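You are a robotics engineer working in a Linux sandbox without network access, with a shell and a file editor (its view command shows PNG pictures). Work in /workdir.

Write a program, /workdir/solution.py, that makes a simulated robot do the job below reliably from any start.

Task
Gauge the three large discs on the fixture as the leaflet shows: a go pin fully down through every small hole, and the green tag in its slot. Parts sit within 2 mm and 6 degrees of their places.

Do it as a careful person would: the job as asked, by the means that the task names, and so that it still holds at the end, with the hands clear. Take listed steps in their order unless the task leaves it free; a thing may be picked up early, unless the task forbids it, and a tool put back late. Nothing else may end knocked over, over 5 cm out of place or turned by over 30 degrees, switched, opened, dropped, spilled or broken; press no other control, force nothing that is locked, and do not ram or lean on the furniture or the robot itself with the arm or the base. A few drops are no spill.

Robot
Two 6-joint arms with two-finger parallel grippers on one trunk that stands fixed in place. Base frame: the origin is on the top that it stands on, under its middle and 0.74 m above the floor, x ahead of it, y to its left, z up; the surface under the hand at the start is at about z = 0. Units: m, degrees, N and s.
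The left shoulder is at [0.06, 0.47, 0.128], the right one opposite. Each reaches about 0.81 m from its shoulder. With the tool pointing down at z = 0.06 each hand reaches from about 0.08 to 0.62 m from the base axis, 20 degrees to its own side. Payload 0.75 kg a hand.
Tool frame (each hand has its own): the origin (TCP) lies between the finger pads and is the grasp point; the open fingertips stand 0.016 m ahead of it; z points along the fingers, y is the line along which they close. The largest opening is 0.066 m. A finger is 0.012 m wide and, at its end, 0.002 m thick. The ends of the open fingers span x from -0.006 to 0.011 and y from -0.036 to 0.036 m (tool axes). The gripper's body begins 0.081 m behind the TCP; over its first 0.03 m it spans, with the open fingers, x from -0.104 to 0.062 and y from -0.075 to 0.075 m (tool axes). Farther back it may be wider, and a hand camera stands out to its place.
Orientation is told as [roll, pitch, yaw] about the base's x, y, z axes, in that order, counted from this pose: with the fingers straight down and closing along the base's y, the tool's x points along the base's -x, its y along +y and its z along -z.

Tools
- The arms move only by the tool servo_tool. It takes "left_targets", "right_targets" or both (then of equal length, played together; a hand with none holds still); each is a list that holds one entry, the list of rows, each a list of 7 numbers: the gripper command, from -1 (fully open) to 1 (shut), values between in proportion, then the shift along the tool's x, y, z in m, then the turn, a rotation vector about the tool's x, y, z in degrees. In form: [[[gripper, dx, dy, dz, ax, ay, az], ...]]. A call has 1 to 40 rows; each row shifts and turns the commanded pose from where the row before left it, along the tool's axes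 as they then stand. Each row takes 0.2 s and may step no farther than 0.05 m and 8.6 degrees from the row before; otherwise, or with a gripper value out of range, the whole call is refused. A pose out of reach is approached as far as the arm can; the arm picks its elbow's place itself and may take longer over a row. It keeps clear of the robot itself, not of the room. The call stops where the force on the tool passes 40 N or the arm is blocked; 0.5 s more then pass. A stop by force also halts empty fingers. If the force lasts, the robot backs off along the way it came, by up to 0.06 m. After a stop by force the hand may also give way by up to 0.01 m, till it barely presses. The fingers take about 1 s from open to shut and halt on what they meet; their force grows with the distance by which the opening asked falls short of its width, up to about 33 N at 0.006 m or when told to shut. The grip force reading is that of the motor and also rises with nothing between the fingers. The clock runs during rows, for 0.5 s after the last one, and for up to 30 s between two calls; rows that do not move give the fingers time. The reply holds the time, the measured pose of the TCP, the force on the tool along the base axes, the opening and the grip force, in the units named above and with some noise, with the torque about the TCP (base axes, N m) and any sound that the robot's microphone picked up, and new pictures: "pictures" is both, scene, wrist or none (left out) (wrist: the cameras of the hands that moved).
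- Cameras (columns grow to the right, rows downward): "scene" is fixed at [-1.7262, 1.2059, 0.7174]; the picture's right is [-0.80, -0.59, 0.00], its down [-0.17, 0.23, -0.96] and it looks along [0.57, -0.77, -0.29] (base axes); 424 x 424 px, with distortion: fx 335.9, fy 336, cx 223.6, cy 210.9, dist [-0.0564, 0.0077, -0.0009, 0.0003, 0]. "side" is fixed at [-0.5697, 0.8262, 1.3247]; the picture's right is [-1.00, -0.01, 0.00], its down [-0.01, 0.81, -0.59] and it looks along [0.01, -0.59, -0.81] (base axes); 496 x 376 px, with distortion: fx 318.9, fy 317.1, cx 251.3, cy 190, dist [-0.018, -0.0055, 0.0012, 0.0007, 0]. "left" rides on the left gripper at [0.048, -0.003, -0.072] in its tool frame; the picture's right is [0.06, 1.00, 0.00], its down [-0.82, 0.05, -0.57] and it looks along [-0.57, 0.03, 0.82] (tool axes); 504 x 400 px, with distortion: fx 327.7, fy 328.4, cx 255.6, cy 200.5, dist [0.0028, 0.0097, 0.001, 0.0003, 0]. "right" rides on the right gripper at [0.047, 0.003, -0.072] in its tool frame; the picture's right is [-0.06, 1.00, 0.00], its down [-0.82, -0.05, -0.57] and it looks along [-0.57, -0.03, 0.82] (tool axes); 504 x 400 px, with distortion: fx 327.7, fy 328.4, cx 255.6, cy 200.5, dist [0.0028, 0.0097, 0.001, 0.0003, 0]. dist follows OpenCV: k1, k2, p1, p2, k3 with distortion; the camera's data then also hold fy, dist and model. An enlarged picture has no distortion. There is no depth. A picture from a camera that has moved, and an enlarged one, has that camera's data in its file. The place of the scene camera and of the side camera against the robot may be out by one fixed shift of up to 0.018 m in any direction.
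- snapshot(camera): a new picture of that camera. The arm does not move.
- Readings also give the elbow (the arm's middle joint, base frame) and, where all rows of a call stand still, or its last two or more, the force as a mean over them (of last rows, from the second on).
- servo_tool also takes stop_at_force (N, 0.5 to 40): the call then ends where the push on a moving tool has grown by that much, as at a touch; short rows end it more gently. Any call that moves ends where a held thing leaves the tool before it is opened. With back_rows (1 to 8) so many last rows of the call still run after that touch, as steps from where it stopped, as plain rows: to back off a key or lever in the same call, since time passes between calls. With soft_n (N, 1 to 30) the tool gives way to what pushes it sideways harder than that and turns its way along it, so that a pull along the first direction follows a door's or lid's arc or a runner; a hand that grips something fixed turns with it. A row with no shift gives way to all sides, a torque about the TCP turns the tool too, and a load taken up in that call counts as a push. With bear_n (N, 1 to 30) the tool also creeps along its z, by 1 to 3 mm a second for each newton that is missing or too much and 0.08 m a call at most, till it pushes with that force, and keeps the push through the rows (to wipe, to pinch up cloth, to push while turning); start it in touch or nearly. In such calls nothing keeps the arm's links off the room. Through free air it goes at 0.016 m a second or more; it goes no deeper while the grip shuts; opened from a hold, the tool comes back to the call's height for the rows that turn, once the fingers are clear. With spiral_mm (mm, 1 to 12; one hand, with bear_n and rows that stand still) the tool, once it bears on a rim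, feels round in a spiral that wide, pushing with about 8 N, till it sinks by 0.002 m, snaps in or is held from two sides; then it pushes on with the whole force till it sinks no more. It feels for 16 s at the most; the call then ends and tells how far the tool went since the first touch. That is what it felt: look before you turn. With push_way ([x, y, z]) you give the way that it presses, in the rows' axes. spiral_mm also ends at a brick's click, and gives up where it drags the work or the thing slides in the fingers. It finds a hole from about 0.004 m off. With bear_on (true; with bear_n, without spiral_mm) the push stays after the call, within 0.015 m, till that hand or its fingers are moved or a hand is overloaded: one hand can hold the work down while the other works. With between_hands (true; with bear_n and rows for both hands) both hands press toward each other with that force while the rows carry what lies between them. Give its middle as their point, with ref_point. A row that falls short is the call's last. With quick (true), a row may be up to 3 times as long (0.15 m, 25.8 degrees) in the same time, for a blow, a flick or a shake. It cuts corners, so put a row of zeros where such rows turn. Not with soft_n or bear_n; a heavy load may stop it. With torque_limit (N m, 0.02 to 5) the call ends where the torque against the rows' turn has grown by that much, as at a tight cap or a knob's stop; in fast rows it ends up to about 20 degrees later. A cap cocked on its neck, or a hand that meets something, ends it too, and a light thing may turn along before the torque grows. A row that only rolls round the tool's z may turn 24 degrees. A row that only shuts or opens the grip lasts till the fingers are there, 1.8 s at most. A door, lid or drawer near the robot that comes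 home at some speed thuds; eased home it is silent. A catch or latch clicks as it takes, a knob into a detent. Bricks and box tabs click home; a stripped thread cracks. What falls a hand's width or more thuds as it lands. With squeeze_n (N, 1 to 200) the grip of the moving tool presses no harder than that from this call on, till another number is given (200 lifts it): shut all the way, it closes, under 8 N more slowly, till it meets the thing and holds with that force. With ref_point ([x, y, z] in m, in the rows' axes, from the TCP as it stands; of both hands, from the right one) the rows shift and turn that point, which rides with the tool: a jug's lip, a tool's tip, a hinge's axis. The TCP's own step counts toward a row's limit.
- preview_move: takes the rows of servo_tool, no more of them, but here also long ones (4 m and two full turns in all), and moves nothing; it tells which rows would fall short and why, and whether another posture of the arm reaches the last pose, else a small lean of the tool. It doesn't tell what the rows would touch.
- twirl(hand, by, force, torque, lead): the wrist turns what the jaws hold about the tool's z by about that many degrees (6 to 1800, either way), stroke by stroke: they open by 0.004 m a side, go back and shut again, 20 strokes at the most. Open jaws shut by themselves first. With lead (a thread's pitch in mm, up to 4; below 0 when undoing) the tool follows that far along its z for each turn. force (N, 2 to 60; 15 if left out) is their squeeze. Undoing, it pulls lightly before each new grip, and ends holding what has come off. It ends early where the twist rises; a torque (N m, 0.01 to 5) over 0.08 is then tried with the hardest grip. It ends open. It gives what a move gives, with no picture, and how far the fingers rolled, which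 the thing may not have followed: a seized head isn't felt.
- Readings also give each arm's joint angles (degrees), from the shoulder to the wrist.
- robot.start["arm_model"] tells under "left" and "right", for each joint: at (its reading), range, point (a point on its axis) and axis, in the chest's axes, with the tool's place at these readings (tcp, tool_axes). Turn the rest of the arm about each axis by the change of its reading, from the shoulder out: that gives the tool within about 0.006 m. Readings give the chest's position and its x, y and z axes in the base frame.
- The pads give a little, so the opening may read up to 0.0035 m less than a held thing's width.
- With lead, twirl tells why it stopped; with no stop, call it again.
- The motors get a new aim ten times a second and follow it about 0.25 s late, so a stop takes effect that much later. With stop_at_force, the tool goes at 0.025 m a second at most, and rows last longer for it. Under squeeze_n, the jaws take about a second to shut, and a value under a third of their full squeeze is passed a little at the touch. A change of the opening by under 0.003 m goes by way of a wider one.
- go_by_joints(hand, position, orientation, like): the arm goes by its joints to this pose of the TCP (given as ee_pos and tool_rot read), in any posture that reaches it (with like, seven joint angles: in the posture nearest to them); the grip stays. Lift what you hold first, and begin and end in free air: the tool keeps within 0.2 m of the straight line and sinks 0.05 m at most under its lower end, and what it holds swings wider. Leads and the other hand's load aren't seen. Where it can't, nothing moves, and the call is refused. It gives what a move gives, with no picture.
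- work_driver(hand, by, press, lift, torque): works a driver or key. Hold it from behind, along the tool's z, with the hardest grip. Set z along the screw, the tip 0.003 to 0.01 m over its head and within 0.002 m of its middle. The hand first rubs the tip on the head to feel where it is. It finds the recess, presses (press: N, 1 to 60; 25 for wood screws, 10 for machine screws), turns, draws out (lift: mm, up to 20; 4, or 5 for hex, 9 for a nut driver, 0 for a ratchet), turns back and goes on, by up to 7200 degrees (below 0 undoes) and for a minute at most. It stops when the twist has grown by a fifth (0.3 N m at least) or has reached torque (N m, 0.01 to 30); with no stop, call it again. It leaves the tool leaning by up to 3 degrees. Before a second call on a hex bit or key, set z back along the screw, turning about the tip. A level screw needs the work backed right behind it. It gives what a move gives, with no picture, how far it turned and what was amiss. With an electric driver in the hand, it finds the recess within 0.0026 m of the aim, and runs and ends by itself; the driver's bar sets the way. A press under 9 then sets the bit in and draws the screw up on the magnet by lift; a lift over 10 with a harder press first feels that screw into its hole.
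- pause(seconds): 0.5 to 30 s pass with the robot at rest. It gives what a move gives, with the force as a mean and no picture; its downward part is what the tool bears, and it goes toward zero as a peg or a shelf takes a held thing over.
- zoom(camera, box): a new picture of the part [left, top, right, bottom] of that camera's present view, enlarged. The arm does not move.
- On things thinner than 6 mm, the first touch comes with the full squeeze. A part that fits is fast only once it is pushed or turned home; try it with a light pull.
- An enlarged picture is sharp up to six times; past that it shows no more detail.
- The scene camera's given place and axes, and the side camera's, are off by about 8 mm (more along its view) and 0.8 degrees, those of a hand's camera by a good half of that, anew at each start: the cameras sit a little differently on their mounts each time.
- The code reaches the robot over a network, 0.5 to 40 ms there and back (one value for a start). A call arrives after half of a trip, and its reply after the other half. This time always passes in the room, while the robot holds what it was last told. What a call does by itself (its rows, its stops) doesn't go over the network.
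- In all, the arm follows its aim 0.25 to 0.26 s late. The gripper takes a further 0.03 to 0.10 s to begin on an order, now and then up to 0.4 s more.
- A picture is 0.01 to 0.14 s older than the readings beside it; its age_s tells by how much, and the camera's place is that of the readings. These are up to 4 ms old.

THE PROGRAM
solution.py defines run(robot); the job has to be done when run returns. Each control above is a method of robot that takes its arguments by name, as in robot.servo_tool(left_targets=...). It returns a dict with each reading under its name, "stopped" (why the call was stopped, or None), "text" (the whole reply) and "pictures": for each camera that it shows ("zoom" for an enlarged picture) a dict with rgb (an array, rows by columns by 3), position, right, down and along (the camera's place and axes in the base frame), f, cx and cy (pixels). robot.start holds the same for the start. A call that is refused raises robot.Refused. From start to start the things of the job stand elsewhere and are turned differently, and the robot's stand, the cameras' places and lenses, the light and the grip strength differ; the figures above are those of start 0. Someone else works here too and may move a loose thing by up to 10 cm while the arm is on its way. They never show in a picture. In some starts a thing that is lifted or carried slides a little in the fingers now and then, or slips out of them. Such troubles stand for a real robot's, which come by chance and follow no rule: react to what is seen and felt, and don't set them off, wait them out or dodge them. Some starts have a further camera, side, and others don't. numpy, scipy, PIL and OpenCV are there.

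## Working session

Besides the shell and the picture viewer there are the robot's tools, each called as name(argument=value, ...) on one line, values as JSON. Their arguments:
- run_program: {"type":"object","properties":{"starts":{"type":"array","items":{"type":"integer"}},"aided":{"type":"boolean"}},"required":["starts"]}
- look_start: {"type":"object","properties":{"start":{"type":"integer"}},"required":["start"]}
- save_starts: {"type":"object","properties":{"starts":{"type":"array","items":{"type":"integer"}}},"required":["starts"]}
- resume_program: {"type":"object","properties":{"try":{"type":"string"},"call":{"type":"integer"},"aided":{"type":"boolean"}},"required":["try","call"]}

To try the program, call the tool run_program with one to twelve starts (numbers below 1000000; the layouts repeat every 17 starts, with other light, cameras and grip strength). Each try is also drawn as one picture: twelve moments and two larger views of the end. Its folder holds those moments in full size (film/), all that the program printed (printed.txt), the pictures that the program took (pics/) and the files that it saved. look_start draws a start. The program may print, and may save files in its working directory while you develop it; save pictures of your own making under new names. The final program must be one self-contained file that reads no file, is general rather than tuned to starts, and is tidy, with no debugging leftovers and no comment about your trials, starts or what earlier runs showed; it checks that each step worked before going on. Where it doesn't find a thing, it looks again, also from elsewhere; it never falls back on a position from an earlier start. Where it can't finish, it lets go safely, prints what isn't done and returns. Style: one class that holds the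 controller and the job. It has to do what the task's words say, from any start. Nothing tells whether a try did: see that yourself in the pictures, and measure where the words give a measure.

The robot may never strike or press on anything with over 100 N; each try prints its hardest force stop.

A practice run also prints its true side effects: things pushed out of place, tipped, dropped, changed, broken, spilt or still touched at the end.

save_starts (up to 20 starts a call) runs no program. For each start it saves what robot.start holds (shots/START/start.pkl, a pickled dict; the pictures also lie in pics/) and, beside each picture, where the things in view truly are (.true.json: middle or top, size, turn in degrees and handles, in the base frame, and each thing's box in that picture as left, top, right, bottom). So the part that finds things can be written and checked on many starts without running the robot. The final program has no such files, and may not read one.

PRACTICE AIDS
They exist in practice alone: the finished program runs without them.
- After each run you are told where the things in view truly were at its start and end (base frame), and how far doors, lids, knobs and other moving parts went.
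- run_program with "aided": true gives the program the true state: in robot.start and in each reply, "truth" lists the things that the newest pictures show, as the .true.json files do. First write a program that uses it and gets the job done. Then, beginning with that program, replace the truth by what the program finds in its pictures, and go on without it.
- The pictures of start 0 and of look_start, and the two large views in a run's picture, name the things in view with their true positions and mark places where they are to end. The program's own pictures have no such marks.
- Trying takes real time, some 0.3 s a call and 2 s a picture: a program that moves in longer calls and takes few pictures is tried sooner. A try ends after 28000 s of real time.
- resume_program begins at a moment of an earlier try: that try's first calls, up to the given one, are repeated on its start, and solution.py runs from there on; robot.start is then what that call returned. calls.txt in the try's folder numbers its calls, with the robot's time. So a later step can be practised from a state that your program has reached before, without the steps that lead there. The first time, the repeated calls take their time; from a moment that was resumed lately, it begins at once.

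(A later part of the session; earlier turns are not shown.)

```bash
cd /workdir && cat src/a_head.py
```

```text
"""Hole check: a disc and three go pins on each nest of the fixture, then the tag in its slot.

Lengths are in mm and angles in degrees; poses are 4 x 4 matrices. All things are found by
laying their outlines over the pictures of the hand cameras. The same pictures tell how far
each arm truly is from its readings.
"""
from functools import lru_cache
from itertools import product
from types import SimpleNamespace

import cv2
import numpy as np
from numpy.linalg import inv, norm
from scipy.ndimage import gaussian_filter1d, maximum_filter1d
from scipy.spatial.transform import Rotation

HANDS = ("left", "right")
SIDE = {"left": 1.0, "right": -1.0}

# The arm and its hand.
UPPER_ARM, ELBOW_CRANK, FOREARM, HAND = 305.85, 11.227, 300.0, 199.7
JOINT_LOW = np.array([-170.0, -100.0, 35.0, -120.0, 12.0, -168.0])
JOINT_HIGH = np.array([170.0, 66.0, 167.0, 120.0, 122.0, 168.0])
OPEN = 66.0
FINGERTIP = 16.0
FINGERTIPS = np.array([(x, 0, FINGERTIP) for x in (-1.5, 3.5, 8.5)])
PINCH = np.array([2.5, 0.0, 8.0])
GRIPPER_BODY = np.array([(x, y, -81) for x in np.linspace(-104, 62, 13) for y in np.linspace(-75, 75, 11)
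                         if abs(x) < 40 or abs(y) < 35] + [(0, 0, -HAND)])

# The parts, each with its origin in the middle of its foot.
DISC_RADIUS, DISC_HEIGHT, HOLE_CIRCLE, HOLE_RADIUS = 21.9, 5.0, 15.73, 3.04
PIN_LENGTH, SHANK_LENGTH, SHANK_RADIUS, HANDLE_RADIUS = 50.0, 18.0, 2.62, 5.9
TAG_HALF_WIDTH, TAG_HALF_THICK, TAG_HEIGHT = 25.0, 1.1, 56.0
TAG_PRINT = [(0, y, z) for y in range(-18, 19) for z in range(33, 52, 2)]

# The three stations: half depth, half width and height of the plate, and the places on it.
PLATES = {"fixture": (42.0, 150.0, 16.7), "rack": (57.5, 57.5, 16.5), "stand": (72.5, 75.0, 9.2)}
NESTS = ((0.0, 110.0), (0.0, 30.0), (0.0, -50.0))
NEST_RADIUS, NEST_TOP, SPIGOT_TOP = 20.75, 32.0, 40.4
SLOT, SLOT_TOP, SLOT_FLOOR = (10.0, -113.0), 34.0, 20.0
PEGS = ((40.0, 40.0), (-35.0, 40.0), (-35.0, -40.0))
PEG_SEAT, PEG_TOP = 23.7, 31.1
TAG_HOLDER, TAG_HOLDER_TOP, TAG_HOLDER_FLOOR = (40.0, -38.0), 22.0, 13.0
RACK_HOLES = tuple((x, y) for x in (-36.0, 0.0, 36.0) for y in (-36.0, 0.0, 36.0))
RACK_FLOOR = 5.0
BENCH_HUE = (0.66, 1.0, 1.32)


# ---------------------------------------------------------------- poses and the arm

def pose(shift=(0, 0, 0), turn=(0, 0, 0)):
    """The pose with that origin and that rotation vector."""
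    result = np.eye(4)
    result[:3, :3] = Rotation.from_rotvec(np.radians(turn)).as_matrix()
    result[:3, 3] = shift
    return result


def twist(of):
    """Shift and rotation vector of a pose."""
    return np.r_[of[:3, 3], np.degrees(Rotation.from_matrix(of[:3, :3]).as_rotvec())]


def upright(xy, z=0.0, yaw=0.0):
    return pose((xy[0], xy[1], z), (0, 0, yaw))


def raised(of, by):
    return pose((0, 0, by)) @ of


def carry(by, points):
    return np.asarray(points, float) @ by[:3, :3].T + by[:3, 3]


def wrap(angle, period=360.0):
    return (angle + period / 2) % period - period / 2


def bearing(vector):
    return np.degrees(np.arctan2(vector[1], vector[0]))


def towards(angle):
    return np.array([np.cos(np.radians(angle)), np.sin(np.radians(angle))])


def tilt(of):
    return np.degrees(np.arccos(np.clip(of[2, 2], -1, 1)))


def hand_pose(point, heading, lean):
    """The tool pinching at a point, its fingers leaning from plumb towards a heading."""
    return pose(point, (0, 0, heading)) @ pose(turn=(0, 180 - lean, 0)) @ pose(-PINCH)


def forward(arm, q):
    """The tool's pose at six joint angles."""
    spin = -SIDE[arm.name]
    upper, fore = np.radians([q[1] + ELBOW_CRANK, q[1] + q[2]])
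    wrist = (UPPER_ARM * np.sin(upper) + FOREARM * np.sin(fore), 0,
             UPPER_ARM * np.cos(upper) + FOREARM * np.cos(fore))
    hand = np.eye(4)
    hand[:3, :3] = Rotation.from_euler("ZYZ", [spin * q[3], q[4], spin * q[5]], True).as_matrix()
    hand[:3, 3] = HAND * hand[:3, 2]
    return pose(arm.shoulder, (0, 0, spin * q[0])) @ pose(wrist, (0, q[1] + q[2], 0)) @ hand


def inverse(arm, tool):
    """The six joint angles for a pose of the tool, with the elbow up."""
    spin = -SIDE[arm.name]
    wrist = tool[:3, 3] - HAND * tool[:3, 2] - arm.shoulder
    cosine = (wrist @ wrist - UPPER_ARM ** 2 - FOREARM ** 2) / (2 * UPPER_ARM * FOREARM)
    bend = np.arccos(np.clip(cosine, -1, 1))
    upper = (np.arctan2(norm(wrist[:2]), wrist[2])
             - np.arctan2(FOREARM * np.sin(bend), UPPER_ARM + FOREARM * np.cos(bend)))
    waist, upper, bend = bearing(wrist), np.degrees(upper), np.degrees(bend)
    forearm = Rotation.from_euler("ZY", [waist, upper + bend], True)
    roll, pitch, turn = (forearm.inv() * Rotation.from_matrix(tool[:3, :3])).as_euler("ZYZ", True)
    return np.array([spin * waist, upper - ELBOW_CRANK, bend + ELBOW_CRANK,
                     spin * roll, pitch, spin * turn])


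# ---------------------------------------------------------------- outlines of the things
# A shape is a list of edges and a list of convex solids that may hide them. Each row of an
# edge is a point, the way along the edge, the contrast (1: brighter on its left, -1: darker,
# 0: either) and how far off the model may be there. Each row of a solid is a bounding plane.

def ring(xy, z, radius, contrast=0, slop=0.1, count=None):
    angle = np.linspace(0, 2 * np.pi, count or int(12 + 2.5 * radius), endpoint=False)
    c, s, one = np.cos(angle), np.sin(angle), np.ones_like(angle)
    return np.c_[xy[0] + radius * c, xy[1] + radius * s, z * one, -s, c, 0 * one,
                 contrast * one, slop * one]


def stroke(start, end, contrast=0, slop=0.1, spacing=2.5):
    start, way = np.asarray(start, float), np.subtract(end, start)
    count = max(int(norm(way) / spacing) + 1, 4)
    points = start + np.outer((np.arange(count) + 0.5) / count, way)
    return np.c_[points, np.tile(np.r_[way / norm(way), contrast, slop], (count, 1))]


def frame(xy, z, half_x, half_y, contrast=0, slop=0.1, corner=0.0, spacing=2.5):
    """A level rectangle without its corners."""
    ends = [np.array([xy[0] + i * half_x, xy[1] + j * half_y, z])
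            for i, j in ((-1, -1), (1, -1), (1, 1), (-1, 1), (-1, -1))]
    cuts = [corner * (b - a) / norm(b - a) for a, b in zip(ends, ends[1:])]
    return np.vstack([stroke(a + cut, b - cut, contrast, slop, spacing)
                      for a, b, cut in zip(ends, ends[1:], cuts)])


def rod(eye, radius, low, high, slop):
    """The outline of a cylinder round the z axis. Each end is its z, its radius and the z where its chamfer begins."""
    half = np.degrees(np.arccos(min(radius / norm(eye[:2]), 1.0)))
    sides = [radius * towards(bearing(eye) + sign * half) for sign in (-1, 1)]
    edges = [stroke((*xy, low[2]), (*xy, high[2]), 0, slop, 1.5) for xy in sides]
    for z, end_radius, shoulder in (low, high):
        outer, inner = ring((0, 0), shoulder, radius, 0, 1.5 * slop, 28), ring((0, 0), z, end_radius, 0, 1.5 * slop, 28)
        out, sight = outer[:, :2] / radius, eye - outer[:, :3]
        sideways = (out * sight[:, :2]).sum(1)
        endways = np.sign(z - shoulder) * sight[:, 2]
        chamfer_seen = sideways * abs(z - shoulder) + endways * (radius - end_radius) > 0
        edges += [outer[chamfer_seen != (sideways > 0)], inner[chamfer_seen != (endways > 0)]]
    return edges


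def drum(xy, low, high, radius):
    sides = [(*towards(a), 0, -radius - towards(a) @ xy) for a in range(0, 360, 20)]
    return np.array(sides + [(0, 0, -1, low), (0, 0, 1, -high)])


def block(xy, low, high, half_x, half_y):
    return np.array([(1, 0, 0, -xy[0] - half_x), (-1, 0, 0, xy[0] - half_x),
                     (0, 1, 0, -xy[1] - half_y), (0, -1, 0, xy[1] - half_y),
                     (0, 0, -1, low), (0, 0, 1, -high)], float)


def hole_places(xy=(0.0, 0.0)):
    return [np.add(xy, HOLE_CIRCLE * towards(angle)) for angle in (120, 0, 240)]


def disc_shape(eye):
    """Rim, bore and small holes. Only the upper face has a dark recess round the bore."""
    z, bore = (DISC_HEIGHT, 8.92) if eye[2] > 0 else (0.0, 6.2)
    near, far = (ring((0, 0), abs(face - 0.15), DISC_RADIUS - 0.15, 0, 0.2) for face in (z, DISC_HEIGHT - z))
    sight = eye - far[:, :3]
    far = far[(far[:, :2] * sight[:, :2]).sum(1) > 0.3 * DISC_RADIUS * norm(sight, axis=1)]
    edges = [np.vstack([near, far]), ring((0, 0), z, bore, -bool(z), 0.05)]
    edges += [ring(xy, z, HOLE_RADIUS, 0, 0.05) for xy in hole_places()]
    return edges, [drum((0, 0), 0, DISC_HEIGHT, DISC_RADIUS)]


def pin_shape(eye):
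    edges = rod(eye, SHANK_RADIUS, (0, 1.3, 2), (SHANK_LENGTH + 2, 1, SHANK_LENGTH), 0.06)
    edges += rod(eye, HANDLE_RADIUS, (SHANK_LENGTH, 4.6, SHANK_LENGTH + 1.3), (PIN_LENGTH, 5.2, PIN_LENGTH - 0.7), 0.12)
    return edges, [drum((0, 0), SHANK_LENGTH + 1.3, PIN_LENGTH - 0.7, HANDLE_RADIUS),
                   drum((0, 0), 2, SHANK_LENGTH, SHANK_RADIUS)]


def tag_shape(eye):
    near_x, near_y = np.copysign([TAG_HALF_THICK, TAG_HALF_WIDTH], eye[:2])
    edges = [frame((0, 0), z, TAG_HALF_THICK, TAG_HALF_WIDTH, 0, 0.15, 0.3, 5) for z in (0, TAG_HEIGHT)]
    edges += [stroke((*xy, 1), (*xy, TAG_HEIGHT - 1), 0, 0.15, 5) for xy in ((near_x, -near_y), (-near_x, near_y))]
    return edges, [block((0, 0), 0, TAG_HEIGHT, TAG_HALF_THICK, TAG_HALF_WIDTH)]


DISC_TURNS = [pose(turn=(0, 0, turn)) for turn in sorted(range(-60, 60, 10), key=abs)]
PART_SHAPES = {"disc": disc_shape, "pin": pin_shape, "tag": tag_shape}
# The corners of each part's body; a pin's body is its handle.
BODIES = {"disc": np.vstack([ring((0, 0), z, DISC_RADIUS, count=20)[:, :3] for z in (0, DISC_HEIGHT)]),
          "pin": np.vstack([ring((0, 0), z, HANDLE_RADIUS, count=12)[:, :3]
                            for z in (SHANK_LENGTH + 0.7, PIN_LENGTH - 0.3)]),
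          "tag": np.array([(x, y, z) for x in (-1, 1) for y in (-1, 0, 1) for z in (0, 0.5, 1)])
          * (TAG_HALF_THICK, TAG_HALF_WIDTH, TAG_HEIGHT)}
MIDDLES = {kind: pose(corners.mean(0)) for kind, corners in BODIES.items()}


def station_shape(name):
    half_x, half_y, top = PLATES[name]
    edges = [frame((0, 0), top, half_x, half_y, 0 if name == "fixture" else 1, 0.25, 4)]
    solids = [block((0, 0), 0, top, half_x, half_y)]
    if name == "fixture":
        for xy in NESTS:
            edges += [ring(xy, NEST_TOP, NEST_RADIUS, 1, 0.12), ring(xy, SPIGOT_TOP, 4.25, 0, 0.2)]
            edges += [ring(hole, NEST_TOP, 2.8, -1) for hole in hole_places(xy)]
            solids += [drum(xy, 0, NEST_TOP, NEST_RADIUS), drum(xy, top, SPIGOT_TOP, 6)]
        edges += [frame(SLOT, SLOT_TOP, 9, 31, 1, 0.25, 3), frame(SLOT, SLOT_TOP, 1.55, 25.6, -1, 0.25)]
        solids.append(block(SLOT, top, SLOT_TOP, 9, 31))
    elif name == "stand":
        for xy in PEGS:
            edges.append(ring(xy, PEG_TOP, 4.25))
            solids += [drum(xy, top, PEG_SEAT, 12), drum(xy, top, PEG_TOP, 5)]
        edges.append(frame(TAG_HOLDER, TAG_HOLDER_TOP, 9, 31, 0, 0.3, 3))
        solids.append(block(TAG_HOLDER, top, TAG_HOLDER_TOP, 9, 31))
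    else:
        edges += [ring(xy, top + 0.3, 3.3, -1, 0.15) for xy in RACK_HOLES]
    if name != "fixture":
        edges.append(frame((0, 0), 0.3, half_x, half_y, 0, 0.4, 4))
    return edges, solids


def placed(shape, at):
    edges = [np.c_[carry(at, e[:, :3]), e[:, 3:6] @ at[:3, :3].T, e[:, 6:]] for e in shape[0]]
    return edges, [solid @ inv(at) for solid in shape[1]]


def finger_outline(opening, side):
    """Corners of a finger's outline as the hand camera sees it, in the tool's frame."""
    y = opening / 2 - 0.075
    corners = np.array([(17.2, y + 22.1, -29), (8.53, y + 1.6, FINGERTIP), (8.53, y, FINGERTIP),
                        (-1.47, y, FINGERTIP), (-21.4, y + 5.6, -39)])
    return corners * (1, side, 1)


@lru_cache
def hand_points(opening):
    """Points on the outside of the fingers and of the gripper's body, in the tool's frame."""
    tip = np.array([corner + (0, y, 0) for corner in FINGERTIPS for y in (0, 2)])
    root = np.array([(x, y, -45) for x in (-23, 0, 20) for y in (6, 29)])
    finger = np.linspace(tip, root, 8).reshape(-1, 3) + (0, opening / 2, 0)
    return np.vstack([finger, finger * (1, -1, 1), GRIPPER_BODY])


def gaps(points, solids):
    """How far each solid is from the nearest of the points; below 0 where one lies inside it."""
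    starts = np.cumsum([0] + [len(solid) for solid in solids[:-1]])
    planes = np.vstack(solids)
    return np.maximum.reduceat(planes[:, :3] @ points.T + planes[:, 3:], starts).min(1)


def crowding(points, solids):
    """A cost that passes 1 where a point touches a solid."""
    return np.exp(-gaps(points, solids) / 2.5).sum()


# ---------------------------------------------------------------- pictures

def white_balance(picture):
    """Gains that give the bench its true blue, whatever the colour cast of the camera and the light."""
    pixels = cv2.blur(np.float32(picture["rgb"]), (5, 5)).reshape(-1, 3) + 1
    red, green, blue = pixels.T
    bench = pixels[(blue > 1.25 * red) & (green > 0.7 * np.median(green))]
    return np.float32(BENCH_HUE / np.median(np.vstack([BENCH_HUE, bench / bench[:, 1:2]]), axis=0))


def make_view(picture, balance=1.0):
    rgb = cv2.GaussianBlur(np.asarray(picture["rgb"], np.float32), (0, 0), 0.6)
    softer = cv2.GaussianBlur(rgb, (0, 0), 1.6)
    return SimpleNamespace(
        rgb=rgb, soft=cv2.GaussianBlur(rgb, (0, 0), 1.0) * balance, free=np.ones(rgb.shape[:2], np.uint8),
        slopes=[cv2.Sobel(softer, -1, *order, scale=0.125) for order in ((1, 0), (0, 1))],
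        focal=np.array([picture["f"], picture.get("fy", picture["f"])]),
        centre=np.array([picture["cx"], picture["cy"]]), dist=picture.get("dist", np.zeros(5)))


def project(view, points):
    """Pixels of points given in the camera's frame."""
    x, y = np.moveaxis(points[..., :2] / np.maximum(points[..., 2:], 1.0), -1, 0)
    k1, k2, p1, p2, _ = view.dist
    r2 = np.minimum(x * x + y * y, 1.5)
    near = r2 < 1.5
    scale = 1 + k1 * r2 + k2 * r2 * r2
    bent = np.stack([x * scale + near * (2 * p1 * x * y + p2 * (r2 + 2 * x * x)),
                     y * scale + near * (2 * p2 * x * y + p1 * (r2 + 2 * y * y))], -1)
    return np.clip(view.centre + view.focal * bent, -2e4, 2e4)


def sample(image, pixels, border=cv2.BORDER_CONSTANT):
    """Values of an image at a grid or a list of pixels."""
    grid = np.asarray(pixels, np.float32)
    values = cv2.remap(image, grid.reshape(len(grid), -1, 2), None, cv2.INTER_LINEAR, None, border)
    return values.reshape(grid.shape[:-1] + image.shape[2:])


def silhouette(view, corners):
    return cv2.convexHull(project(view, corners).round().astype(np.int32))


def cover(view, polygon):
    """Mark a polygon of pixels, and a margin round it, as not free."""
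    cv2.fillPoly(view.free, [polygon], 0)
    cv2.polylines(view.free, [polygon], True, 0, int(4 + view.focal[0] / 100))
    for slope in view.slopes:
        slope[view.free == 0] = 0


def colours(view, pixels):
    """Which pixels are free, which of these show the blue bench and which something green, and their shade."""
    red, green, blue = np.moveaxis(sample(view.soft, pixels) + 1, -1, 0)
    free = sample(view.free, pixels) > 0
    return SimpleNamespace(free=free, bench=free & (blue > 1.4 * red) & (blue > 1.14 * green),
                           green=free & (green > 1.13 * blue) & (green > 1.04 * red), shade=green)


def green_patches(view):
    """A picture in which each patch of green has its own number, and the sizes of the patches."""
    green = colours(view, np.indices(view.free.shape[::-1]).T).green
    numbers = cv2.connectedComponents(np.uint8(green))[1]
    return numbers, np.bincount(numbers.ravel())


def overlap(view, corners):
    """How well, from 0 to 1, a body's silhouette agrees with the green patches that it touches."""
    numbers, sizes = view.patches
    inside = cv2.fillConvexPoly(np.zeros_like(view.free), silhouette(view, corners), 1) & view.free
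    hits = np.bincount(numbers[inside > 0], minlength=len(sizes))
    return hits[1:].sum() / (hits[0] + sizes[1:][hits[1:] > 0].sum() + 30)


def unhidden(points, eye, solids):
    """Which points the eye sees past the solids."""
    seen = np.ones(len(points), bool)
    for solid in solids:
        at_eye = solid[:, :3] @ eye + solid[:, 3] + 0.25
        rate = (points - eye) @ solid[:, :3].T
        rate[np.abs(rate) < 1e-9] = 1e-9
        crossing = -at_eye / rate
        enters = np.where(rate < 0, crossing, 0).max(1)
        leaves = np.where(rate > 0, crossing, 1).min(1)
        seen &= enters >= np.minimum(leaves, 1)
    return seen


def visible_edges(view, edges, at):
    """The rows of edges that lie in the free part of a view, their pixels and left normals."""
    points = carry(at, edges[:, :3])
    pixels = project(view, points)
    along = project(view, carry(at, edges[:, :3] + 0.1 * edges[:, 3:6])) - pixels
    length = norm(along, axis=1) + 1e-9
    size = np.array(view.free.shape[::-1])
    keep = np.all((pixels > 3) & (pixels < size - 4), 1) & (points[:, 2] > 15)
    keep &= length * points[:, 2] / view.focal[0] > 0.015
    if keep.any():
        keep &= sample(view.free, pixels) > 0
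    normals = along[:, ::-1] * (1, -1) / length[:, None]
    return edges[keep], pixels[keep], normals[keep]


def edges_across(view, pixels, normals, contrast, reach):
    """Offsets and strengths of the four clearest steps in colour along each normal."""
    steps = np.arange(-np.ceil(reach) - 3, np.ceil(reach) + 3.1, 0.5)
    line = pixels[:, None] + steps[:, None] * normals[:, None]
    aside = normals[:, None, ::-1] * (1, -1)
    colour = sum(sample(view.rgb, line + k * aside, cv2.BORDER_REPLICATE) for k in (-1, 0, 1)) / 3
    slope = 2 * gaussian_filter1d(colour, 1.4, axis=1, order=1)
    strength = norm(slope, axis=2) / np.sqrt(3)
    before, after = np.roll(strength, 1, 1), np.roll(strength, -1, 1)
    peak = (strength > before) & (strength >= after) & (np.abs(steps) <= reach + 1)
    peak &= (strength > 1.8) & (strength > 0.3 * maximum_filter1d(strength, 21, axis=1))
    peak &= (contrast[:, None] * slope.sum(2) >= 0) & (sample(view.free, line) > 0)
    offsets = steps + 0.25 * (before - after) / np.minimum(before + after - 2 * strength, -1e-6)
    best = np.argsort(-strength * peak, axis=1)[:, :4]
    return np.take_along_axis(offsets * peak, best, 1), np.take_along_axis(strength * peak, best, 1)


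def outline(view, shape, at):
    edges = np.vstack(shape[0])
    return visible_edges(view, edges[unhidden(edges[:, :3], inv(at)[:3, 3], shape[1])], at)


def evidence(view, edges, grid, normals):
    """From 0 to 1, how clearly each row of edges shows at each pixel in its row of the grid."""
    gx, gy = (sample(slope, grid) for slope in view.slopes)
    nx, ny = normals.astype(np.float32).T[:, :, None, None]
    slope, skew = gx * nx + gy * ny, gx * ny - gy * nx
    strength = np.maximum(norm(slope, axis=2) - norm(skew, axis=2), 0)
    strength *= edges[:, 6:7] * slope.sum(2) >= 0
    return strength / (strength + 6)


def slide_onto(view, shape, at, reach):
    """Shift a shape across the view, by up to reach pixels, to where most edges lie under it."""
    edges, pixels, normals = outline(view, shape, at)
    if len(edges) < 10:
        return at
    depth = carry(at, edges[:, :3])[:, 2]
    ticks = np.arange(-(reach // 2), reach // 2 + 1) * 2.0
    shifts = np.stack(np.meshgrid(ticks, ticks), -1).reshape(-1, 2)
    grid = pixels[:, None] + shifts * (np.median(depth) / depth)[:, None, None]
    score = evidence(view, edges, grid, normals).sum(0) * (1 - 0.1 * (norm(shifts, axis=1) / reach) ** 2)
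    return pose((*(shifts[score.argmax()] * np.median(depth) / view.focal), 0)) @ at


def clearness(view, shape, at, length):
    """From 0 to about 1, how clearly and how much of an outline of about that length shows."""
    edges, pixels, normals = outline(view, shape, at)
    if len(edges) == 0:
        return 0.0
    spaced = np.unique(pixels * at[2, 3] / view.focal // 2, axis=0, return_index=True)[1]
    return 2 * evidence(view, edges, pixels[:, None], normals)[spaced].sum() / (len(spaced) + length / 2)


def fit_shape(views, shape, at, doubt, pivot=np.eye(4), reaches=(8, 4, 2), expected=None):
    """Refine the pose of a shape in the camera's frame so that its edges lie on those seen.

    doubt is how far it may be from the expected pose, along and about the pivot's axes.
    Gives the pose, its covariance at the pivot, and the number and share of edges that fit.
    """
    all_edges = np.vstack(shape[0])
    expected = at if expected is None else expected
    prior = np.diag(1.0 / np.square(doubt))
    for reach in reaches:
        in_sight = all_edges[unhidden(all_edges[:, :3], inv(at)[:3, 3], shape[1])]
        nudged = [at @ pivot @ pose(d[:3], d[3:]) @ inv(pivot) for d in 0.01 * np.eye(6)]
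        found = []
        for view in views:
            edges, pixels, normals = visible_edges(view, in_sight, at)
            if len(edges) == 0:
                continue
            span = reach * np.sqrt(view.focal[0] / 330)
            rates = [((project(view, carry(p, edges[:, :3])) - pixels) * normals).sum(1) / 0.01
                     for p in nudged]
            blur = np.hypot(0.35, edges[:, 7] * view.focal[0] / carry(at, edges[:, :3])[:, 2])
            found.append((*edges_across(view, pixels, normals, edges[:, 6], span),
                          np.transpose(rates), blur, np.full(len(edges), span)))
        if sum(len(item[0]) for item in found) < 12:
            return SimpleNamespace(pose=at, covariance=inv(prior), count=0, misses=0, share=0.0, surprise=0.0)
        offsets, strength, rates, blur, span = (np.concatenate(c) for c in zip(*found))
        so_far = twist(inv(pivot) @ inv(expected) @ at @ pivot)
        step = np.zeros(6)
        for share in (0.5, 0.4, 0.3, 0.2, 0.15, 0.1):
            width = np.hypot(blur, share * span)[:, None]
            miss = offsets - (rates @ step)[:, None]
            weight = strength / (strength + 4) * np.exp(-0.25 * (miss / width) ** 2)
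            weight /= (weight.sum(1, keepdims=True) + 0.15) * 3 * width ** 2
            information = rates.T @ (rates * weight.sum(1)[:, None]) + prior
            step = np.linalg.solve(information, rates.T @ (weight * offsets).sum(1) - prior @ so_far)
        at = at @ pivot @ pose(step[:3], step[3:]) @ inv(pivot)
    fits = ((np.abs(offsets - (rates @ step)[:, None]) < 2 * blur[:, None]) & (strength > 0)).any(1)
    return SimpleNamespace(pose=at, covariance=inv(information), count=fits.sum(), misses=(~fits).sum(),
                           share=fits.mean(), surprise=np.square((so_far + step) / doubt).sum())


def merit(fit):
    """How strongly the edges speak for a fit, less how unlikely its pose was."""
    return fit.count - 2 * fit.misses - 1.5 * fit.surprise


def judge(view, kind, shape, at):
    """A score up to about 1 for how well a part's outline and colour show at a pose."""
    if kind == "disc":
        facing = abs(at[:3, 2] @ at[:3, 3]) > 0.4 * norm(at[:3, 3])
        return clearness(view, shape, at, 260) * facing * sample(view.free, project(view, at[None, :3, 3]))[0]
    return 0.65 * clearness(view, shape, at, 130) + 0.35 * overlap(view, carry(at, BODIES[kind]))


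def fit_loose(views, kind, shape, at):
    """Fit a part that may lie any way up, from a rough pose. Gives its score and its pose."""
    view, middle, doubt = views[-1], MIDDLES[kind], [12, 12, 12, 10, 10, 0.1 if kind == "pin" else 10]
    at = fit_shape(views[:1], shape, at, doubt, middle, (5, 3)).pose
    edges, solids = PART_SHAPES[kind](inv(at)[:3, 3])
    if kind == "disc":
        recess = [edges.pop(1)], []
        at = max(at @ DISC_TURNS, key=lambda turned: judge(views[0], kind, (edges, solids), turned))
    at = fit_shape(views, (edges, solids), at, doubt, middle, (5, 4, 3, 2)).pose
    flipped = at @ middle @ pose(turn=(180, 0, 0)) @ inv(middle)
    if kind == "tag" and abs(inv(at)[0, 3]) > 0.2 * norm(at[:3, 3]):
        at = max(at, flipped, key=lambda way: sample(view.rgb, project(view, carry(way, TAG_PRINT))).std(0).sum())
    elif kind == "disc" and inv(at)[2, 3] > 0 and clearness(view, recess, at, 60) < 0.2:
        at = flipped
    return judge(view, kind, PART_SHAPES[kind](inv(at)[:3, 3]), at), at


def plate_candidates(view, camera, name, around):
    """Likely poses of a station's plate: patches of its size and shade that the bench surrounds."""
    half_x, half_y, top = PLATES[name]
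    cell = 3.0
    ticks = np.arange(-130, 131) * cell
    xs, ys = np.meshgrid(around[0] + ticks, around[1] + ticks)
    seen = colours(view, project(view, carry(inv(camera), np.stack([xs, ys, np.full_like(xs, top)], -1))))
    if seen.bench.sum() < 100:
        return []
    pale = seen.shade > np.median(seen.shade[seen.bench])
    match = np.where(pale == (name != "fixture"), 1.0, 0.3 if name == "fixture" else -0.3)
    inside = (seen.free * np.where(seen.bench, -1.0, match)).astype(np.float32)
    outside = (seen.free * np.where(seen.bench, 0.5, -2.0)).astype(np.float32)
    reach = int(np.hypot(half_x + 18, half_y + 18) / cell) + 1
    u, v = np.meshgrid(*[np.arange(-reach, reach + 1) * cell] * 2)
    found = []
    for yaw in range(-90, 90, 4):
        c, s = towards(yaw)
        beyond = np.maximum(np.abs(c * u + s * v) - half_x, np.abs(c * v - s * u) - half_y)
        plate, border = np.float32(beyond < 0), np.float32((beyond > 3) & (beyond < 18))
        score = (cv2.filter2D(inside, -1, plate) + cv2.filter2D(outside, -1, border)) / plate.sum()
        peaks = (score == cv2.dilate(score, np.ones((25, 25)))) & (score > 0.35)
        found += [(s, x, y, yaw) for s, x, y in zip(score[peaks], xs[peaks], ys[peaks])]
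    kept = []
    for _, x, y, yaw in sorted(found, reverse=True):
        if len(kept) < 3 and all(np.hypot(x - k[0], y - k[1]) > 60 for k in kept):
            kept.append((x, y, yaw))
    pitch = NESTS[0][1] - NESTS[1][1]
    ways = product((0, 180), (0, -pitch, pitch)) if name == "fixture" else product(range(0, 360, 90), [0])
    return [upright((x, y), 0, yaw + turn) @ pose((0, shift, 0)) for (x, y, yaw), (turn, shift) in product(kept, ways)]
```

```bash
cd /workdir && sed -n 1,420p src/b_job.py
```

```text
# ---------------------------------------------------------------- the job

# How each part is handled.
#   height, backs     the point pinched: how high on the part, and how far towards the hand (the first is best)
#   headings, lean    the hand's ways to it, in the part's frame
#   width, under      its size across the fingers, and the height of its middle when it lies flat
#   opening, release  the fingers' gap before the pick and after letting go
#   clear             how far over the grip the fingers are free of it
#   period, depth     the turn after which it looks the same again, and how deep it sits in its seat
#   play, push        how loose it is across the fingers, and the push up to which it stays put in them
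STYLES = {
    "disc": SimpleNamespace(
        height=3.0, backs=[0], under=2.5, headings=range(-180, 180, 10), lean=5, width=2 * DISC_RADIUS,
        opening=62.0, release=56.0, clear=18.0, period=120, depth=SPIGOT_TOP - NEST_TOP, play=2.0, push=12.0),
    "pin": SimpleNamespace(
        height=36.0, backs=[0, -3.5], under=5.5, headings=range(-180, 180, 10), lean=25, width=2 * HANDLE_RADIUS,
        opening=26.0, release=20.0, clear=32.0, period=10, depth=SHANK_LENGTH, play=0.3, push=9.0),
    "tag": SimpleNamespace(
        height=36.0, backs=[16], under=28.0, headings=(-90, 90), lean=20, width=2 * TAG_HALF_THICK,
        opening=24.0, release=10.0, clear=36.0, period=180, depth=SLOT_TOP - SLOT_FLOOR, play=0.03, push=9.0),
    "fallen tag": SimpleNamespace(
        height=36.0, backs=[0], under=1.5, headings=(0, 180), lean=25, width=2 * TAG_HALF_WIDTH,
        opening=OPEN, release=60.0, clear=30.0, period=180, depth=SLOT_TOP - SLOT_FLOOR, play=1.0, push=8.0),
}
BENCH = np.array([(0, 0, 1, 0.0)])
# The robot's pole and the feet of its arms.
TRUNK = [drum((-15, 0), 0, 80, 48), drum((-15, 0), 0, 1000, 30)] + [
    drum((60, y), 0, top, radius) for y in (-470, 470) for top, radius in ((84, 110), (150, 45))]
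DETOUR = np.array([-0.6, -1.6, -1.2, 1.2, -1.2, 1.2])  # where each joint comes from when the arm lands
WOBBLE = np.array([1.2, 1.2, 1.2, 0.5, 0.5, 0.5])  # the hand's error that changes from place to place
CLEAR_HEIGHT = 90.0  # over all things on the stations
BEARING_FORCE = 10.5  # N; more than friction alone shows
AWKWARD = 5.0  # the cost past which a grip won't do for seating
MOST_TRIES, MOST_PUTS = 40, 10  # for one part, and with one grip
BENCH_GRID = np.stack(np.meshgrid(np.arange(0, 480, 10), np.arange(-500, 501, 10), [0.0]), -1)[:, :, 0]
# How a held part may have moved in the fingers: pivoted, slid along its axis, slid aside.
SLIPS = sorted(product(range(-30, 31, 6), range(-4, 13, 4), [0]), key=norm)
SIDE_SLIPS = list(product(range(-20, 21, 10), range(-4, 13, 4), (-8, -4, 4, 8)))
# How high a part may stick in its seat.
HEIGHTS = [pose((0, 0, height)) for height in (0, 4, 8, 13)]
# The ways in which a fallen part may come to rest.
SLANTS = [np.eye(4)] + [pose(turn=(*(slant * towards(way)), 0)) for slant in (22, 48) for way in range(0, 360, 45)]
RESTS = {"disc": SLANTS + [pose(turn=(*(70 * towards(way)), 0)) for way in range(0, 360, 20)],
         "pin": [upright((0, 0), 0, way) @ pose(turn=(0, slant, 0)) for slant in range(0, 181, 30)
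                 for way in range(0, 360, 15 if slant % 180 else 360)],
         "tag": [slant @ upright((0, 0), 0, way) @ pose(turn=(0, 90, 0))
                 for slant in SLANTS for way in range(0, 180, 15)]
         + [upright((0, 0), 0, way) @ pose(turn=(edge, 0, 0)) for edge in (0, 90) for way in range(0, 180, 15)]}
# Where to aim the camera: the stand is on the left of the bench, the rack on the right, the fixture between them.
SEARCH_POINTS = {"stand": ((190, 300), (80, 280), (300, 320), (280, 440), (200, 180)),
                 "rack": ((200, -290), (80, -280), (310, -300), (280, -440), (200, -180)),
                 "fixture": ((210, 0), (130, 0), (290, 0), (210, 90), (210, -90))}


def read_pose(reading, hand):
    tool = pose(1000 * np.array(reading[hand + "_ee_pos"]))
    tool[:3, :3] = Rotation.from_euler("xyz", reading[hand + "_tool_rot"], True).as_matrix() * (-1, 1, -1)
    return tool


def cheapest(options):
    return min(options, key=lambda option: option[0], default=(np.inf, None))


class GaugeJob:
    """Controls the arms, one at a time, and does the job.

    Each arm has a Kalman filter. Its state is the errors of the six joints, of the shoulder's
    place (3) and of the hand's pose (6), then place and turn of each station as that arm sees it.
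    """

    def __init__(self, robot):
        self.robot, self.reading = robot, robot.start
        spread = np.r_[[2.5] * 6, [5.0] * 3, WOBBLE, [100.0] * 9]
        self.arms = left, right = [
            SimpleNamespace(name=hand, shoulder=np.array([60, SIDE[hand] * 470, 128.0]), state=np.zeros(24),
                            doubt=np.diag(spread ** 2), aim=read_pose(robot.start, hand), trim=np.zeros(6),
                            opening=OPEN, mount=None, balance=None, held=None, gripped=None, looked_from=None)
            for hand in HANDS]
        self.arm = left
        self.stations = self.fixture, self.rack, self.stand = [
            SimpleNamespace(name=name, states=np.arange(3) + 15 + 3 * index) for index, name in enumerate(PLATES)]
        self.bare = np.zeros(BENCH_GRID.shape[:2], np.uint8)
        self.parts, self.failed_grips = [], []
        for peg, nest in zip(PEGS, NESTS):
            self.add_part("disc", left, self.stand, upright(peg, PEG_SEAT), upright(nest, NEST_TOP))
            for hole in hole_places(nest):
                self.add_part("pin", right, self.rack, upright(RACK_HOLES[len(self.every("pin"))], RACK_FLOOR),
                              upright(hole, NEST_TOP + DISC_HEIGHT - SHANK_LENGTH))
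        self.add_part("tag", left, self.stand, upright(TAG_HOLDER, TAG_HOLDER_FLOOR), upright(SLOT, SLOT_FLOOR))

    def add_part(self, kind, arm, home, at, seat):
        """Note a part, in the order of the job. Its pose is in the frame of its home: a station or an arm."""
        self.parts.append(SimpleNamespace(
            name=f"{kind} {len(self.every(kind)) + 1}", number=len(self.parts), kind=kind, style=STYLES[kind],
            arm=arm, home=home, pose=at, seat=seat, turn_known=kind != "disc", astray=False,
            tries=0, puts=0, stalls=[]))

    def every(self, kind):
        return [part for part in self.parts if part.kind == kind]

    def free_arms(self):
        return [arm for arm in self.arms if arm.held is None]

    def is_placed(self, part):
        return any(part.home is station for station in self.stations)

    # ------------------------------------------------------------ where things truly are

    def joints(self):
        return inverse(self.arm, read_pose(self.reading, self.arm.name))

    def tool(self, state=None):
        error = self.arm.state if state is None else state
        return pose(error[6:9]) @ forward(self.arm, self.joints() + error[:6]) @ pose(error[9:12], error[12:15])

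    def joints_for(self, tool):
        """The joint readings at which the tool truly has that pose."""
        error = self.arm.state
        return inverse(self.arm, pose(-error[6:9]) @ tool @ inv(pose(error[9:12], error[12:15]))) - error[:6]

    def camera(self, state=None):
        return self.tool(state) @ self.arm.mount

    def place_of(self, station, state=None):
        x, y, yaw = (self.arm.state if state is None else state)[station.states]
        return upright((x, y), 0, yaw)

    def pose_of(self, part):
        return (self.tool() if part.home is self.arm else self.place_of(part.home)) @ part.pose

    def width(self):
        return 1000 * self.reading[self.arm.name + "_gripper_width"]

    def bearing_force(self):
        """How hard the hand seems to press down; friction alone makes it up to 6 N."""
        return self.reading[self.arm.name + "_force"][2]

    def forget(self, travel):
        """The farther the arm has moved, the less the last picture tells about its error."""
        arm, kept = self.arm, np.exp(-(travel + 2.0) / 150)
        joints, local = np.arange(6), np.arange(9, 15)
        arm.state[local] *= kept
        arm.doubt[local] *= kept
        arm.doubt[:, local] *= kept
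        arm.doubt[local, local] += (1 - kept ** 2) * WOBBLE ** 2
        arm.doubt[joints, joints] += (1 - kept) * 0.05 ** 2

    def learn(self, station, fit, pivot):
        """Kalman step: take in the pose at which the hand camera has seen a station."""
        def miss(state):
            return twist(inv(fit.pose @ pivot) @ inv(self.camera(state)) @ self.place_of(station, state) @ pivot)
        arm, state = self.arm, self.arm.state
        if station is not self.fixture:
            arm.doubt[station.states, station.states] += 3.0 ** 2
        noise = fit.covariance + np.diag([0.05] * 3 + [0.08] * 3) ** 2
        for _ in range(3):
            error = miss(state)
            rates = np.transpose([(miss(state + nudge) - error) / 0.01 for nudge in 0.01 * np.eye(len(state))])
            gain = arm.doubt @ rates.T @ inv(rates @ arm.doubt @ rates.T + noise)
            state = arm.state - gain @ (error + rates @ (arm.state - state))
        rest = np.eye(len(state)) - gain @ rates
        arm.state, arm.doubt = state, rest @ arm.doubt @ rest.T + gain @ noise @ gain.T

    def obstacles(self, without):
        """The solids of the bench, the stations and the parts on them, but for one part."""
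        shapes = [placed(station_shape(station.name), self.place_of(station)) for station in self.stations]
        shapes += [placed(PART_SHAPES[part.kind](np.full(3, 100.0)), self.pose_of(part)) for part in self.parts
                   if part is not without and self.is_placed(part)]
        return [BENCH] + [solid for shape in shapes for solid in shape[1]]

    def strain(self, tool, opening=OPEN):
        """A cost that passes 1 where a joint is at its limit or the hand at the robot's trunk."""
        q = self.joints_for(tool) + self.arm.trim
        room = gaps(carry(forward(self.arm, q), hand_points(opening)), TRUNK)
        return np.exp(-np.r_[q - JOINT_LOW, JOINT_HIGH - q, room - 8] / 6).sum()

    def intrusion(self, tool):
        """A cost that grows as the hand reaches behind the fixture, where the leaflet leans."""
        fixture = self.place_of(self.fixture)[:3, 3]
        x, y, z = (carry(tool, GRIPPER_BODY) - fixture).T
        return fixture.any() * max(np.minimum(x - 0.7 * z - 50, 350 - np.abs(y)).max(), 0) / 25

    # ------------------------------------------------------------ moving

    def drive(self, aims):
        """Play one row for each commanded pose. Tells whether all were played out."""
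        arm = self.arm
        for first in range(0, len(aims), 40):
            rows, told, before = [], arm.aim, read_pose(self.reading, arm.name)
            for aim in aims[first:first + 40]:
                step = twist(inv(told) @ aim)
                shift, turn = step[:3].round(1), step[3:].round(2)
                told = told @ pose(shift, turn)
                rows.append(np.r_[1 - 2 * arm.opening / OPEN, shift / 1000, turn].tolist())
            self.reading, arm.aim = self.robot.servo_tool(**{arm.name + "_targets": [rows]}), told
            after = read_pose(self.reading, arm.name)
            self.forget(norm(twist(inv(before) @ after) * (1, 1, 1, 3, 3, 3)))
            if self.reading["stopped"] or "out of reach" in self.reading["text"]:
                arm.aim = after
                return False
        return True

    def glide(self, aims, pace=35.0, rest=1):
        """Go through commanded poses in straight lines."""
        path = [self.arm.aim]
        for aim in aims:
            start = path[-1]
            step = twist(inv(start) @ aim)
            count = int(max(norm(step[:3]) / pace, norm(step[3:]) / 8)) + 1
            path += [start @ pose(*np.split(step * (k + 1) / count, 2)) for k in range(count)]
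        return self.drive(path[1:] + path[-1:] * rest)

    def move(self, *tools):
        return self.glide([forward(self.arm, self.joints_for(tool) + self.arm.trim) for tool in tools])

    def travel(self, goal):
        """Go to a pose over the top of all things, with the wrist turning the way its joints allow."""
        lowest = np.vstack([hand_points(OPEN)] + ([self.arm.held.pose[:3, 3]] if self.arm.held else []))
        ends = [raised(end, max(CLEAR_HEIGHT - carry(end, lowest)[:, 2].min(), 0)) for end in (self.tool(), goal)]
        joints = np.linspace(*map(self.joints_for, ends), 6)[1:-1]
        between = [forward(self.arm, q + self.arm.state[:6]) for q in joints]
        for tool, point in zip(between, np.linspace(ends[0][:3, 3], ends[1][:3, 3], 6)[1:]):
            tool[:3, 3] = point
        return self.move(ends[0], *between, ends[1], goal) or norm(twist(inv(goal) @ self.tool())) < 30

    def settle(self, goal, within, point=PINCH, tries=8):
        """Land on a pose until a point of the tool is within (level, upright, turn) of its place.

        Every joint arrives from the same side each time, so that its friction repeats.
        Tells whether the way was free."""
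        arm = self.arm
        for attempt in range(tries):
            tool = self.tool()
            off = carry(tool, point) - carry(goal, point)
            errors = np.array([norm(off[:2]), abs(off[2]), norm(twist(inv(goal) @ tool)[3:])])
            if np.all(errors < np.array(within) * (1 + attempt / tries)):
                break
            q = self.joints_for(goal)
            aims = [forward(arm, q + arm.trim + share * DETOUR) for share in (0.5, 1, 1, 0.66, 0.33, 0)]
            if not self.glide(aims) or self.bearing_force() > BEARING_FORCE:
                return False
            arm.trim = np.clip(arm.trim + max(0.8 / (attempt + 1), 0.35) * (q - self.joints()), -3, 3)
        return True

    def ease(self, goal, point=PINCH, stride=8.0, push=BEARING_FORCE):
        """Bring a point of the tool straight up or down to a goal, in steps that put its drift right.

        The steps shorten as the hand begins to bear, and end at that push. Gives the height over the goal."""
        arm, off = self.arm, goal - carry(self.tool(), point)
        way, aims = np.sign(off[2]), []
        if way > 0:
            # Friction changes sides when the arm begins to rise; take that up before it moves.
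            q, lever = inverse(arm, arm.aim), norm(goal[:2] - arm.shoulder[:2])
            q[[1, 2, 4]] = (self.joints() + arm.trim)[[1, 2, 4]] + (-0.15 - lever / 310, -0.8, 0.25)
            aims = [forward(arm, q)]
        for _ in range(int(1.5 * abs(off[2]) / stride) + 4):
            length = min(way * off[2] + 1, stride * np.clip((push - self.bearing_force()) / 4.5, 0.3, 1))
            step = pose(np.r_[np.clip(0.5 * off[:2], -3, 3), way * length])
            played = self.glide(aims + [step @ (aims or [arm.aim])[0]], pace=5, rest=0)
            aims, off = [], goal - carry(self.tool(), point)
            if not played or way * off[2] < 1 or self.bearing_force() > push:
                break
        return -off[2]

    def rise(self, by):
        self.ease(carry(self.tool(), PINCH) + (0, 0, by))

    def set_fingers(self, opening):
        self.arm.opening = opening
        self.drive([self.arm.aim] * 2)

    def park(self):
        side = SIDE[self.arm.name]
        for _ in range(3):
            if self.travel(hand_pose((215, side * 410, 190), -side * 30, 0)):
                break

    def change_to(self, arm):
        if arm is not self.arm:
            self.park()
            self.holds()
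            self.arm = arm

    # ------------------------------------------------------------ looking

    def fit_mount(self):
        """Find from the outline of the open fingers how the camera sits on the hand, and its colour cast."""
        arm = self.arm
        picture = self.robot.snapshot(camera=arm.name)["pictures"][arm.name]
        told = pose(1000 * np.array(picture["position"]))
        told[:3, :3] = Rotation.from_matrix(np.c_[picture["right"], picture["down"], picture["along"]]).as_matrix()
        told = inv(read_pose(self.reading, arm.name)) @ told
        outlines = [finger_outline(self.width(), side) for side in (1, -1)]
        shape = [stroke(a, b, 0, 0.02, 1.0) for corners in outlines for a, b in zip(corners, corners[1:])], []
        view = make_view(picture)
        starts = [slide_onto(view, shape, raised(inv(told), depth), 40) for depth in range(-12, 13, 6)]
        fit = max((fit_shape([view], shape, at, [6, 6, 8, 0.5, 0.5, 0.5], told, (10, 5, 3, 2), inv(told))
                   for at in starts), key=lambda fit: fit.share)
        arm.mount, arm.balance = inv(fit.pose), white_balance(picture)
        return fit.share > 0.8

    def calibrate(self):
        """Fit the camera's mount; where the fingers don't stand out, try against another background."""
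        side = SIDE[self.arm.name]
        for x, y in ((215, 410), (330, 440), (240, 540), (180, 300)):
            self.travel(hand_pose((x, side * y, 190), -side * 30, 0))
            if self.fit_mount():
                return
        raise RuntimeError(f"the {self.arm.name} hand's camera doesn't show its fingers")

    def views(self, focus=None, radius=32.0):
        """The hand camera's picture and, with a point to focus on, an enlarged one round it."""
        arm = self.arm
        arm.looked_from = self.tool()[:3, 3]
        views = [make_view(self.robot.snapshot(camera=arm.name)["pictures"][arm.name], arm.balance)]
        if focus is not None:
            point = carry(inv(self.camera()), focus)
            size = np.array(views[0].free.shape[::-1])
            half = size * np.clip(radius * views[0].focal[0] / max(point[2], 1) / size[0], 0.1, 0.4)
            middle = np.clip(project(views[0], point), half, size - half)
            box = np.r_[middle - half, middle + half].round().astype(int).tolist()
            views.append(make_view(self.robot.zoom(camera=arm.name, box=box)["pictures"]["zoom"], arm.balance))
        for view in views:
            for side in (1, -1):
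                corners = finger_outline(self.width(), side)
                corners = np.vstack([corners, corners[-1] + (-25, 0, -25), corners[-1] + (-25, side * 90, -25),
                                     corners[0] + (5, side * 50, 0)])
                cover(view, project(view, carry(inv(arm.mount), corners)).round().astype(np.int32))
        return views

    def survey(self, point, distance):
        """Look at a point from high up, and note where the bench is bare."""
        self.travel(self.viewpoint(point, distance))
        views = self.views()
        seen = colours(views[0], project(views[0], carry(inv(self.camera()), BENCH_GRID)))
        self.bare[seen.free] = seen.bench[seen.free]
        return views

    def part_shape(self, part, at):
        edges, solids = PART_SHAPES[part.kind](inv(at)[:3, 3])
        return edges if part.turn_known else edges[:2], solids

    def scene(self, station, at, without=None):
        """The shape of a station with its parts; what the hand holds, or lies astray, may hide it."""
        edges, solids = station_shape(station.name)
        for part in self.parts:
            if part is not without and part.home is station:
                shape = placed(self.part_shape(part, at @ part.pose), part.pose)
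                edges, solids = edges + ([] if part.astray else shape[0]), solids + shape[1]
            elif part is not without and part is self.arm.held:
                seen = inv(self.arm.mount) @ part.pose
                solids += [solid - (0, 0, 0, 1.2) for solid in placed(self.part_shape(part, seen), inv(at) @ seen)[1]]
        return edges, solids

    def fit_station(self, station, views, at, reach):
        """Fit a station from a first guess. Gives the fit and the pivot of its covariance."""
        if reach:
            at = slide_onto(views[0], self.scene(station, at), at, reach)
        pivot = inv(at) @ inv(self.arm.mount) @ pose((0, 0, 30))
        doubt = [8.0] * 3 + [4.0] * 3 if reach else [3.0] * 3 + [1.2] * 3
        rough = fit_shape(views[:1], self.scene(station, at), at, doubt, pivot, (12, 8, 4) if reach else (8, 4)).pose
        return fit_shape(views, self.scene(station, rough), rough, doubt, pivot, (3, 2), at), pivot

    def track(self, station, views):
        """Find a station near where it is expected and learn from that. The farther off, the better it has to fit."""
        at = inv(self.camera()) @ self.place_of(station)
        fit, pivot = max((self.fit_station(station, views, at, reach) for reach in (0, 40)),
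                         key=lambda found: found[0].count * found[0].share)
        off = norm(twist(inv(at @ pivot) @ fit.pose @ pivot))
        if fit.share < min(0.5 + 0.02 * off, 0.62) or fit.count < 50:
            return False
        self.learn(station, fit, pivot)
        return True

    def viewpoint(self, target, distance):
        """A comfortable pose from which the hand camera sees a point between and over the fingertips."""
        radial, options = bearing(target - self.arm.shoulder), []
        for lean in range(-30, 35, 5):
            for askew in range(-60, 61, 20):
                tool = hand_pose((0, 0, 0), radial + askew, lean)
                tool = pose(target - carry(tool @ self.arm.mount, (0, -0.15 * distance, distance))) @ tool
                outside = max(tool[0, 3] - max(target[0], 240), abs(tool[1, 3]) - 560, 0)
                options.append((self.strain(tool) + self.intrusion(tool) + (lean + outside) / 100
                                + abs(askew) / 500, tool))
        return cheapest(options)[1]

    def stand_off(self, tool, point, height):
        """The pose that much higher from which the hand camera sees a point in the same direction."""
        way = (tool @ self.arm.mount)[:3, 3] - point
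        return pose(np.r_[way[:2] / max(way[2], 0.7 * norm(way[:2])), 1] * height) @ tool

    def find(self, station):
        """Search the bench for a station, and look straight at it. One that was seen before can't have turned far."""
        known = self.arm.state[station.states]
        before = [self.place_of(station)] * int(known.any())
        for xy in [place[:2, 3] for place in before] + list(SEARCH_POINTS[station.name]):
            for second_look in (False, True):
                views, camera = self.survey(np.r_[xy, 15.0], 310), self.camera()
                guesses = [guess for guess in plate_candidates(views[0], camera, station.name, xy) + before
                           if not before or abs(wrap(bearing(guess[:, 0]) - known[2])) <= 45]
                if not guesses:
                    break
                fit, pivot = max((self.fit_station(station, views, inv(camera) @ guess, 24) for guess in guesses),
                                 key=lambda found: found[0].count * found[0].share)
                sure = fit.share > 0.62 and fit.count > 180 and tilt(camera @ fit.pose) < 12
                place = camera @ fit.pose if sure else guesses[0]
                if sure and (second_look or norm(place[:2, 3] - xy) < 45):
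                    return self.note_place(station, place, fit, pivot)
                xy = place[:2, 3]
        raise RuntimeError(f"the {station.name} was not found")

    def note_place(self, station, place, fit, pivot):
        """Start afresh with a station's place, and tell the other arm."""
        self.arm.state[station.states] = (*place[:2, 3], bearing(place[:, 0]))
        self.arm.doubt[station.states, station.states] += 100.0 ** 2
        self.learn(station, fit, pivot)
        for arm in self.arms:
```

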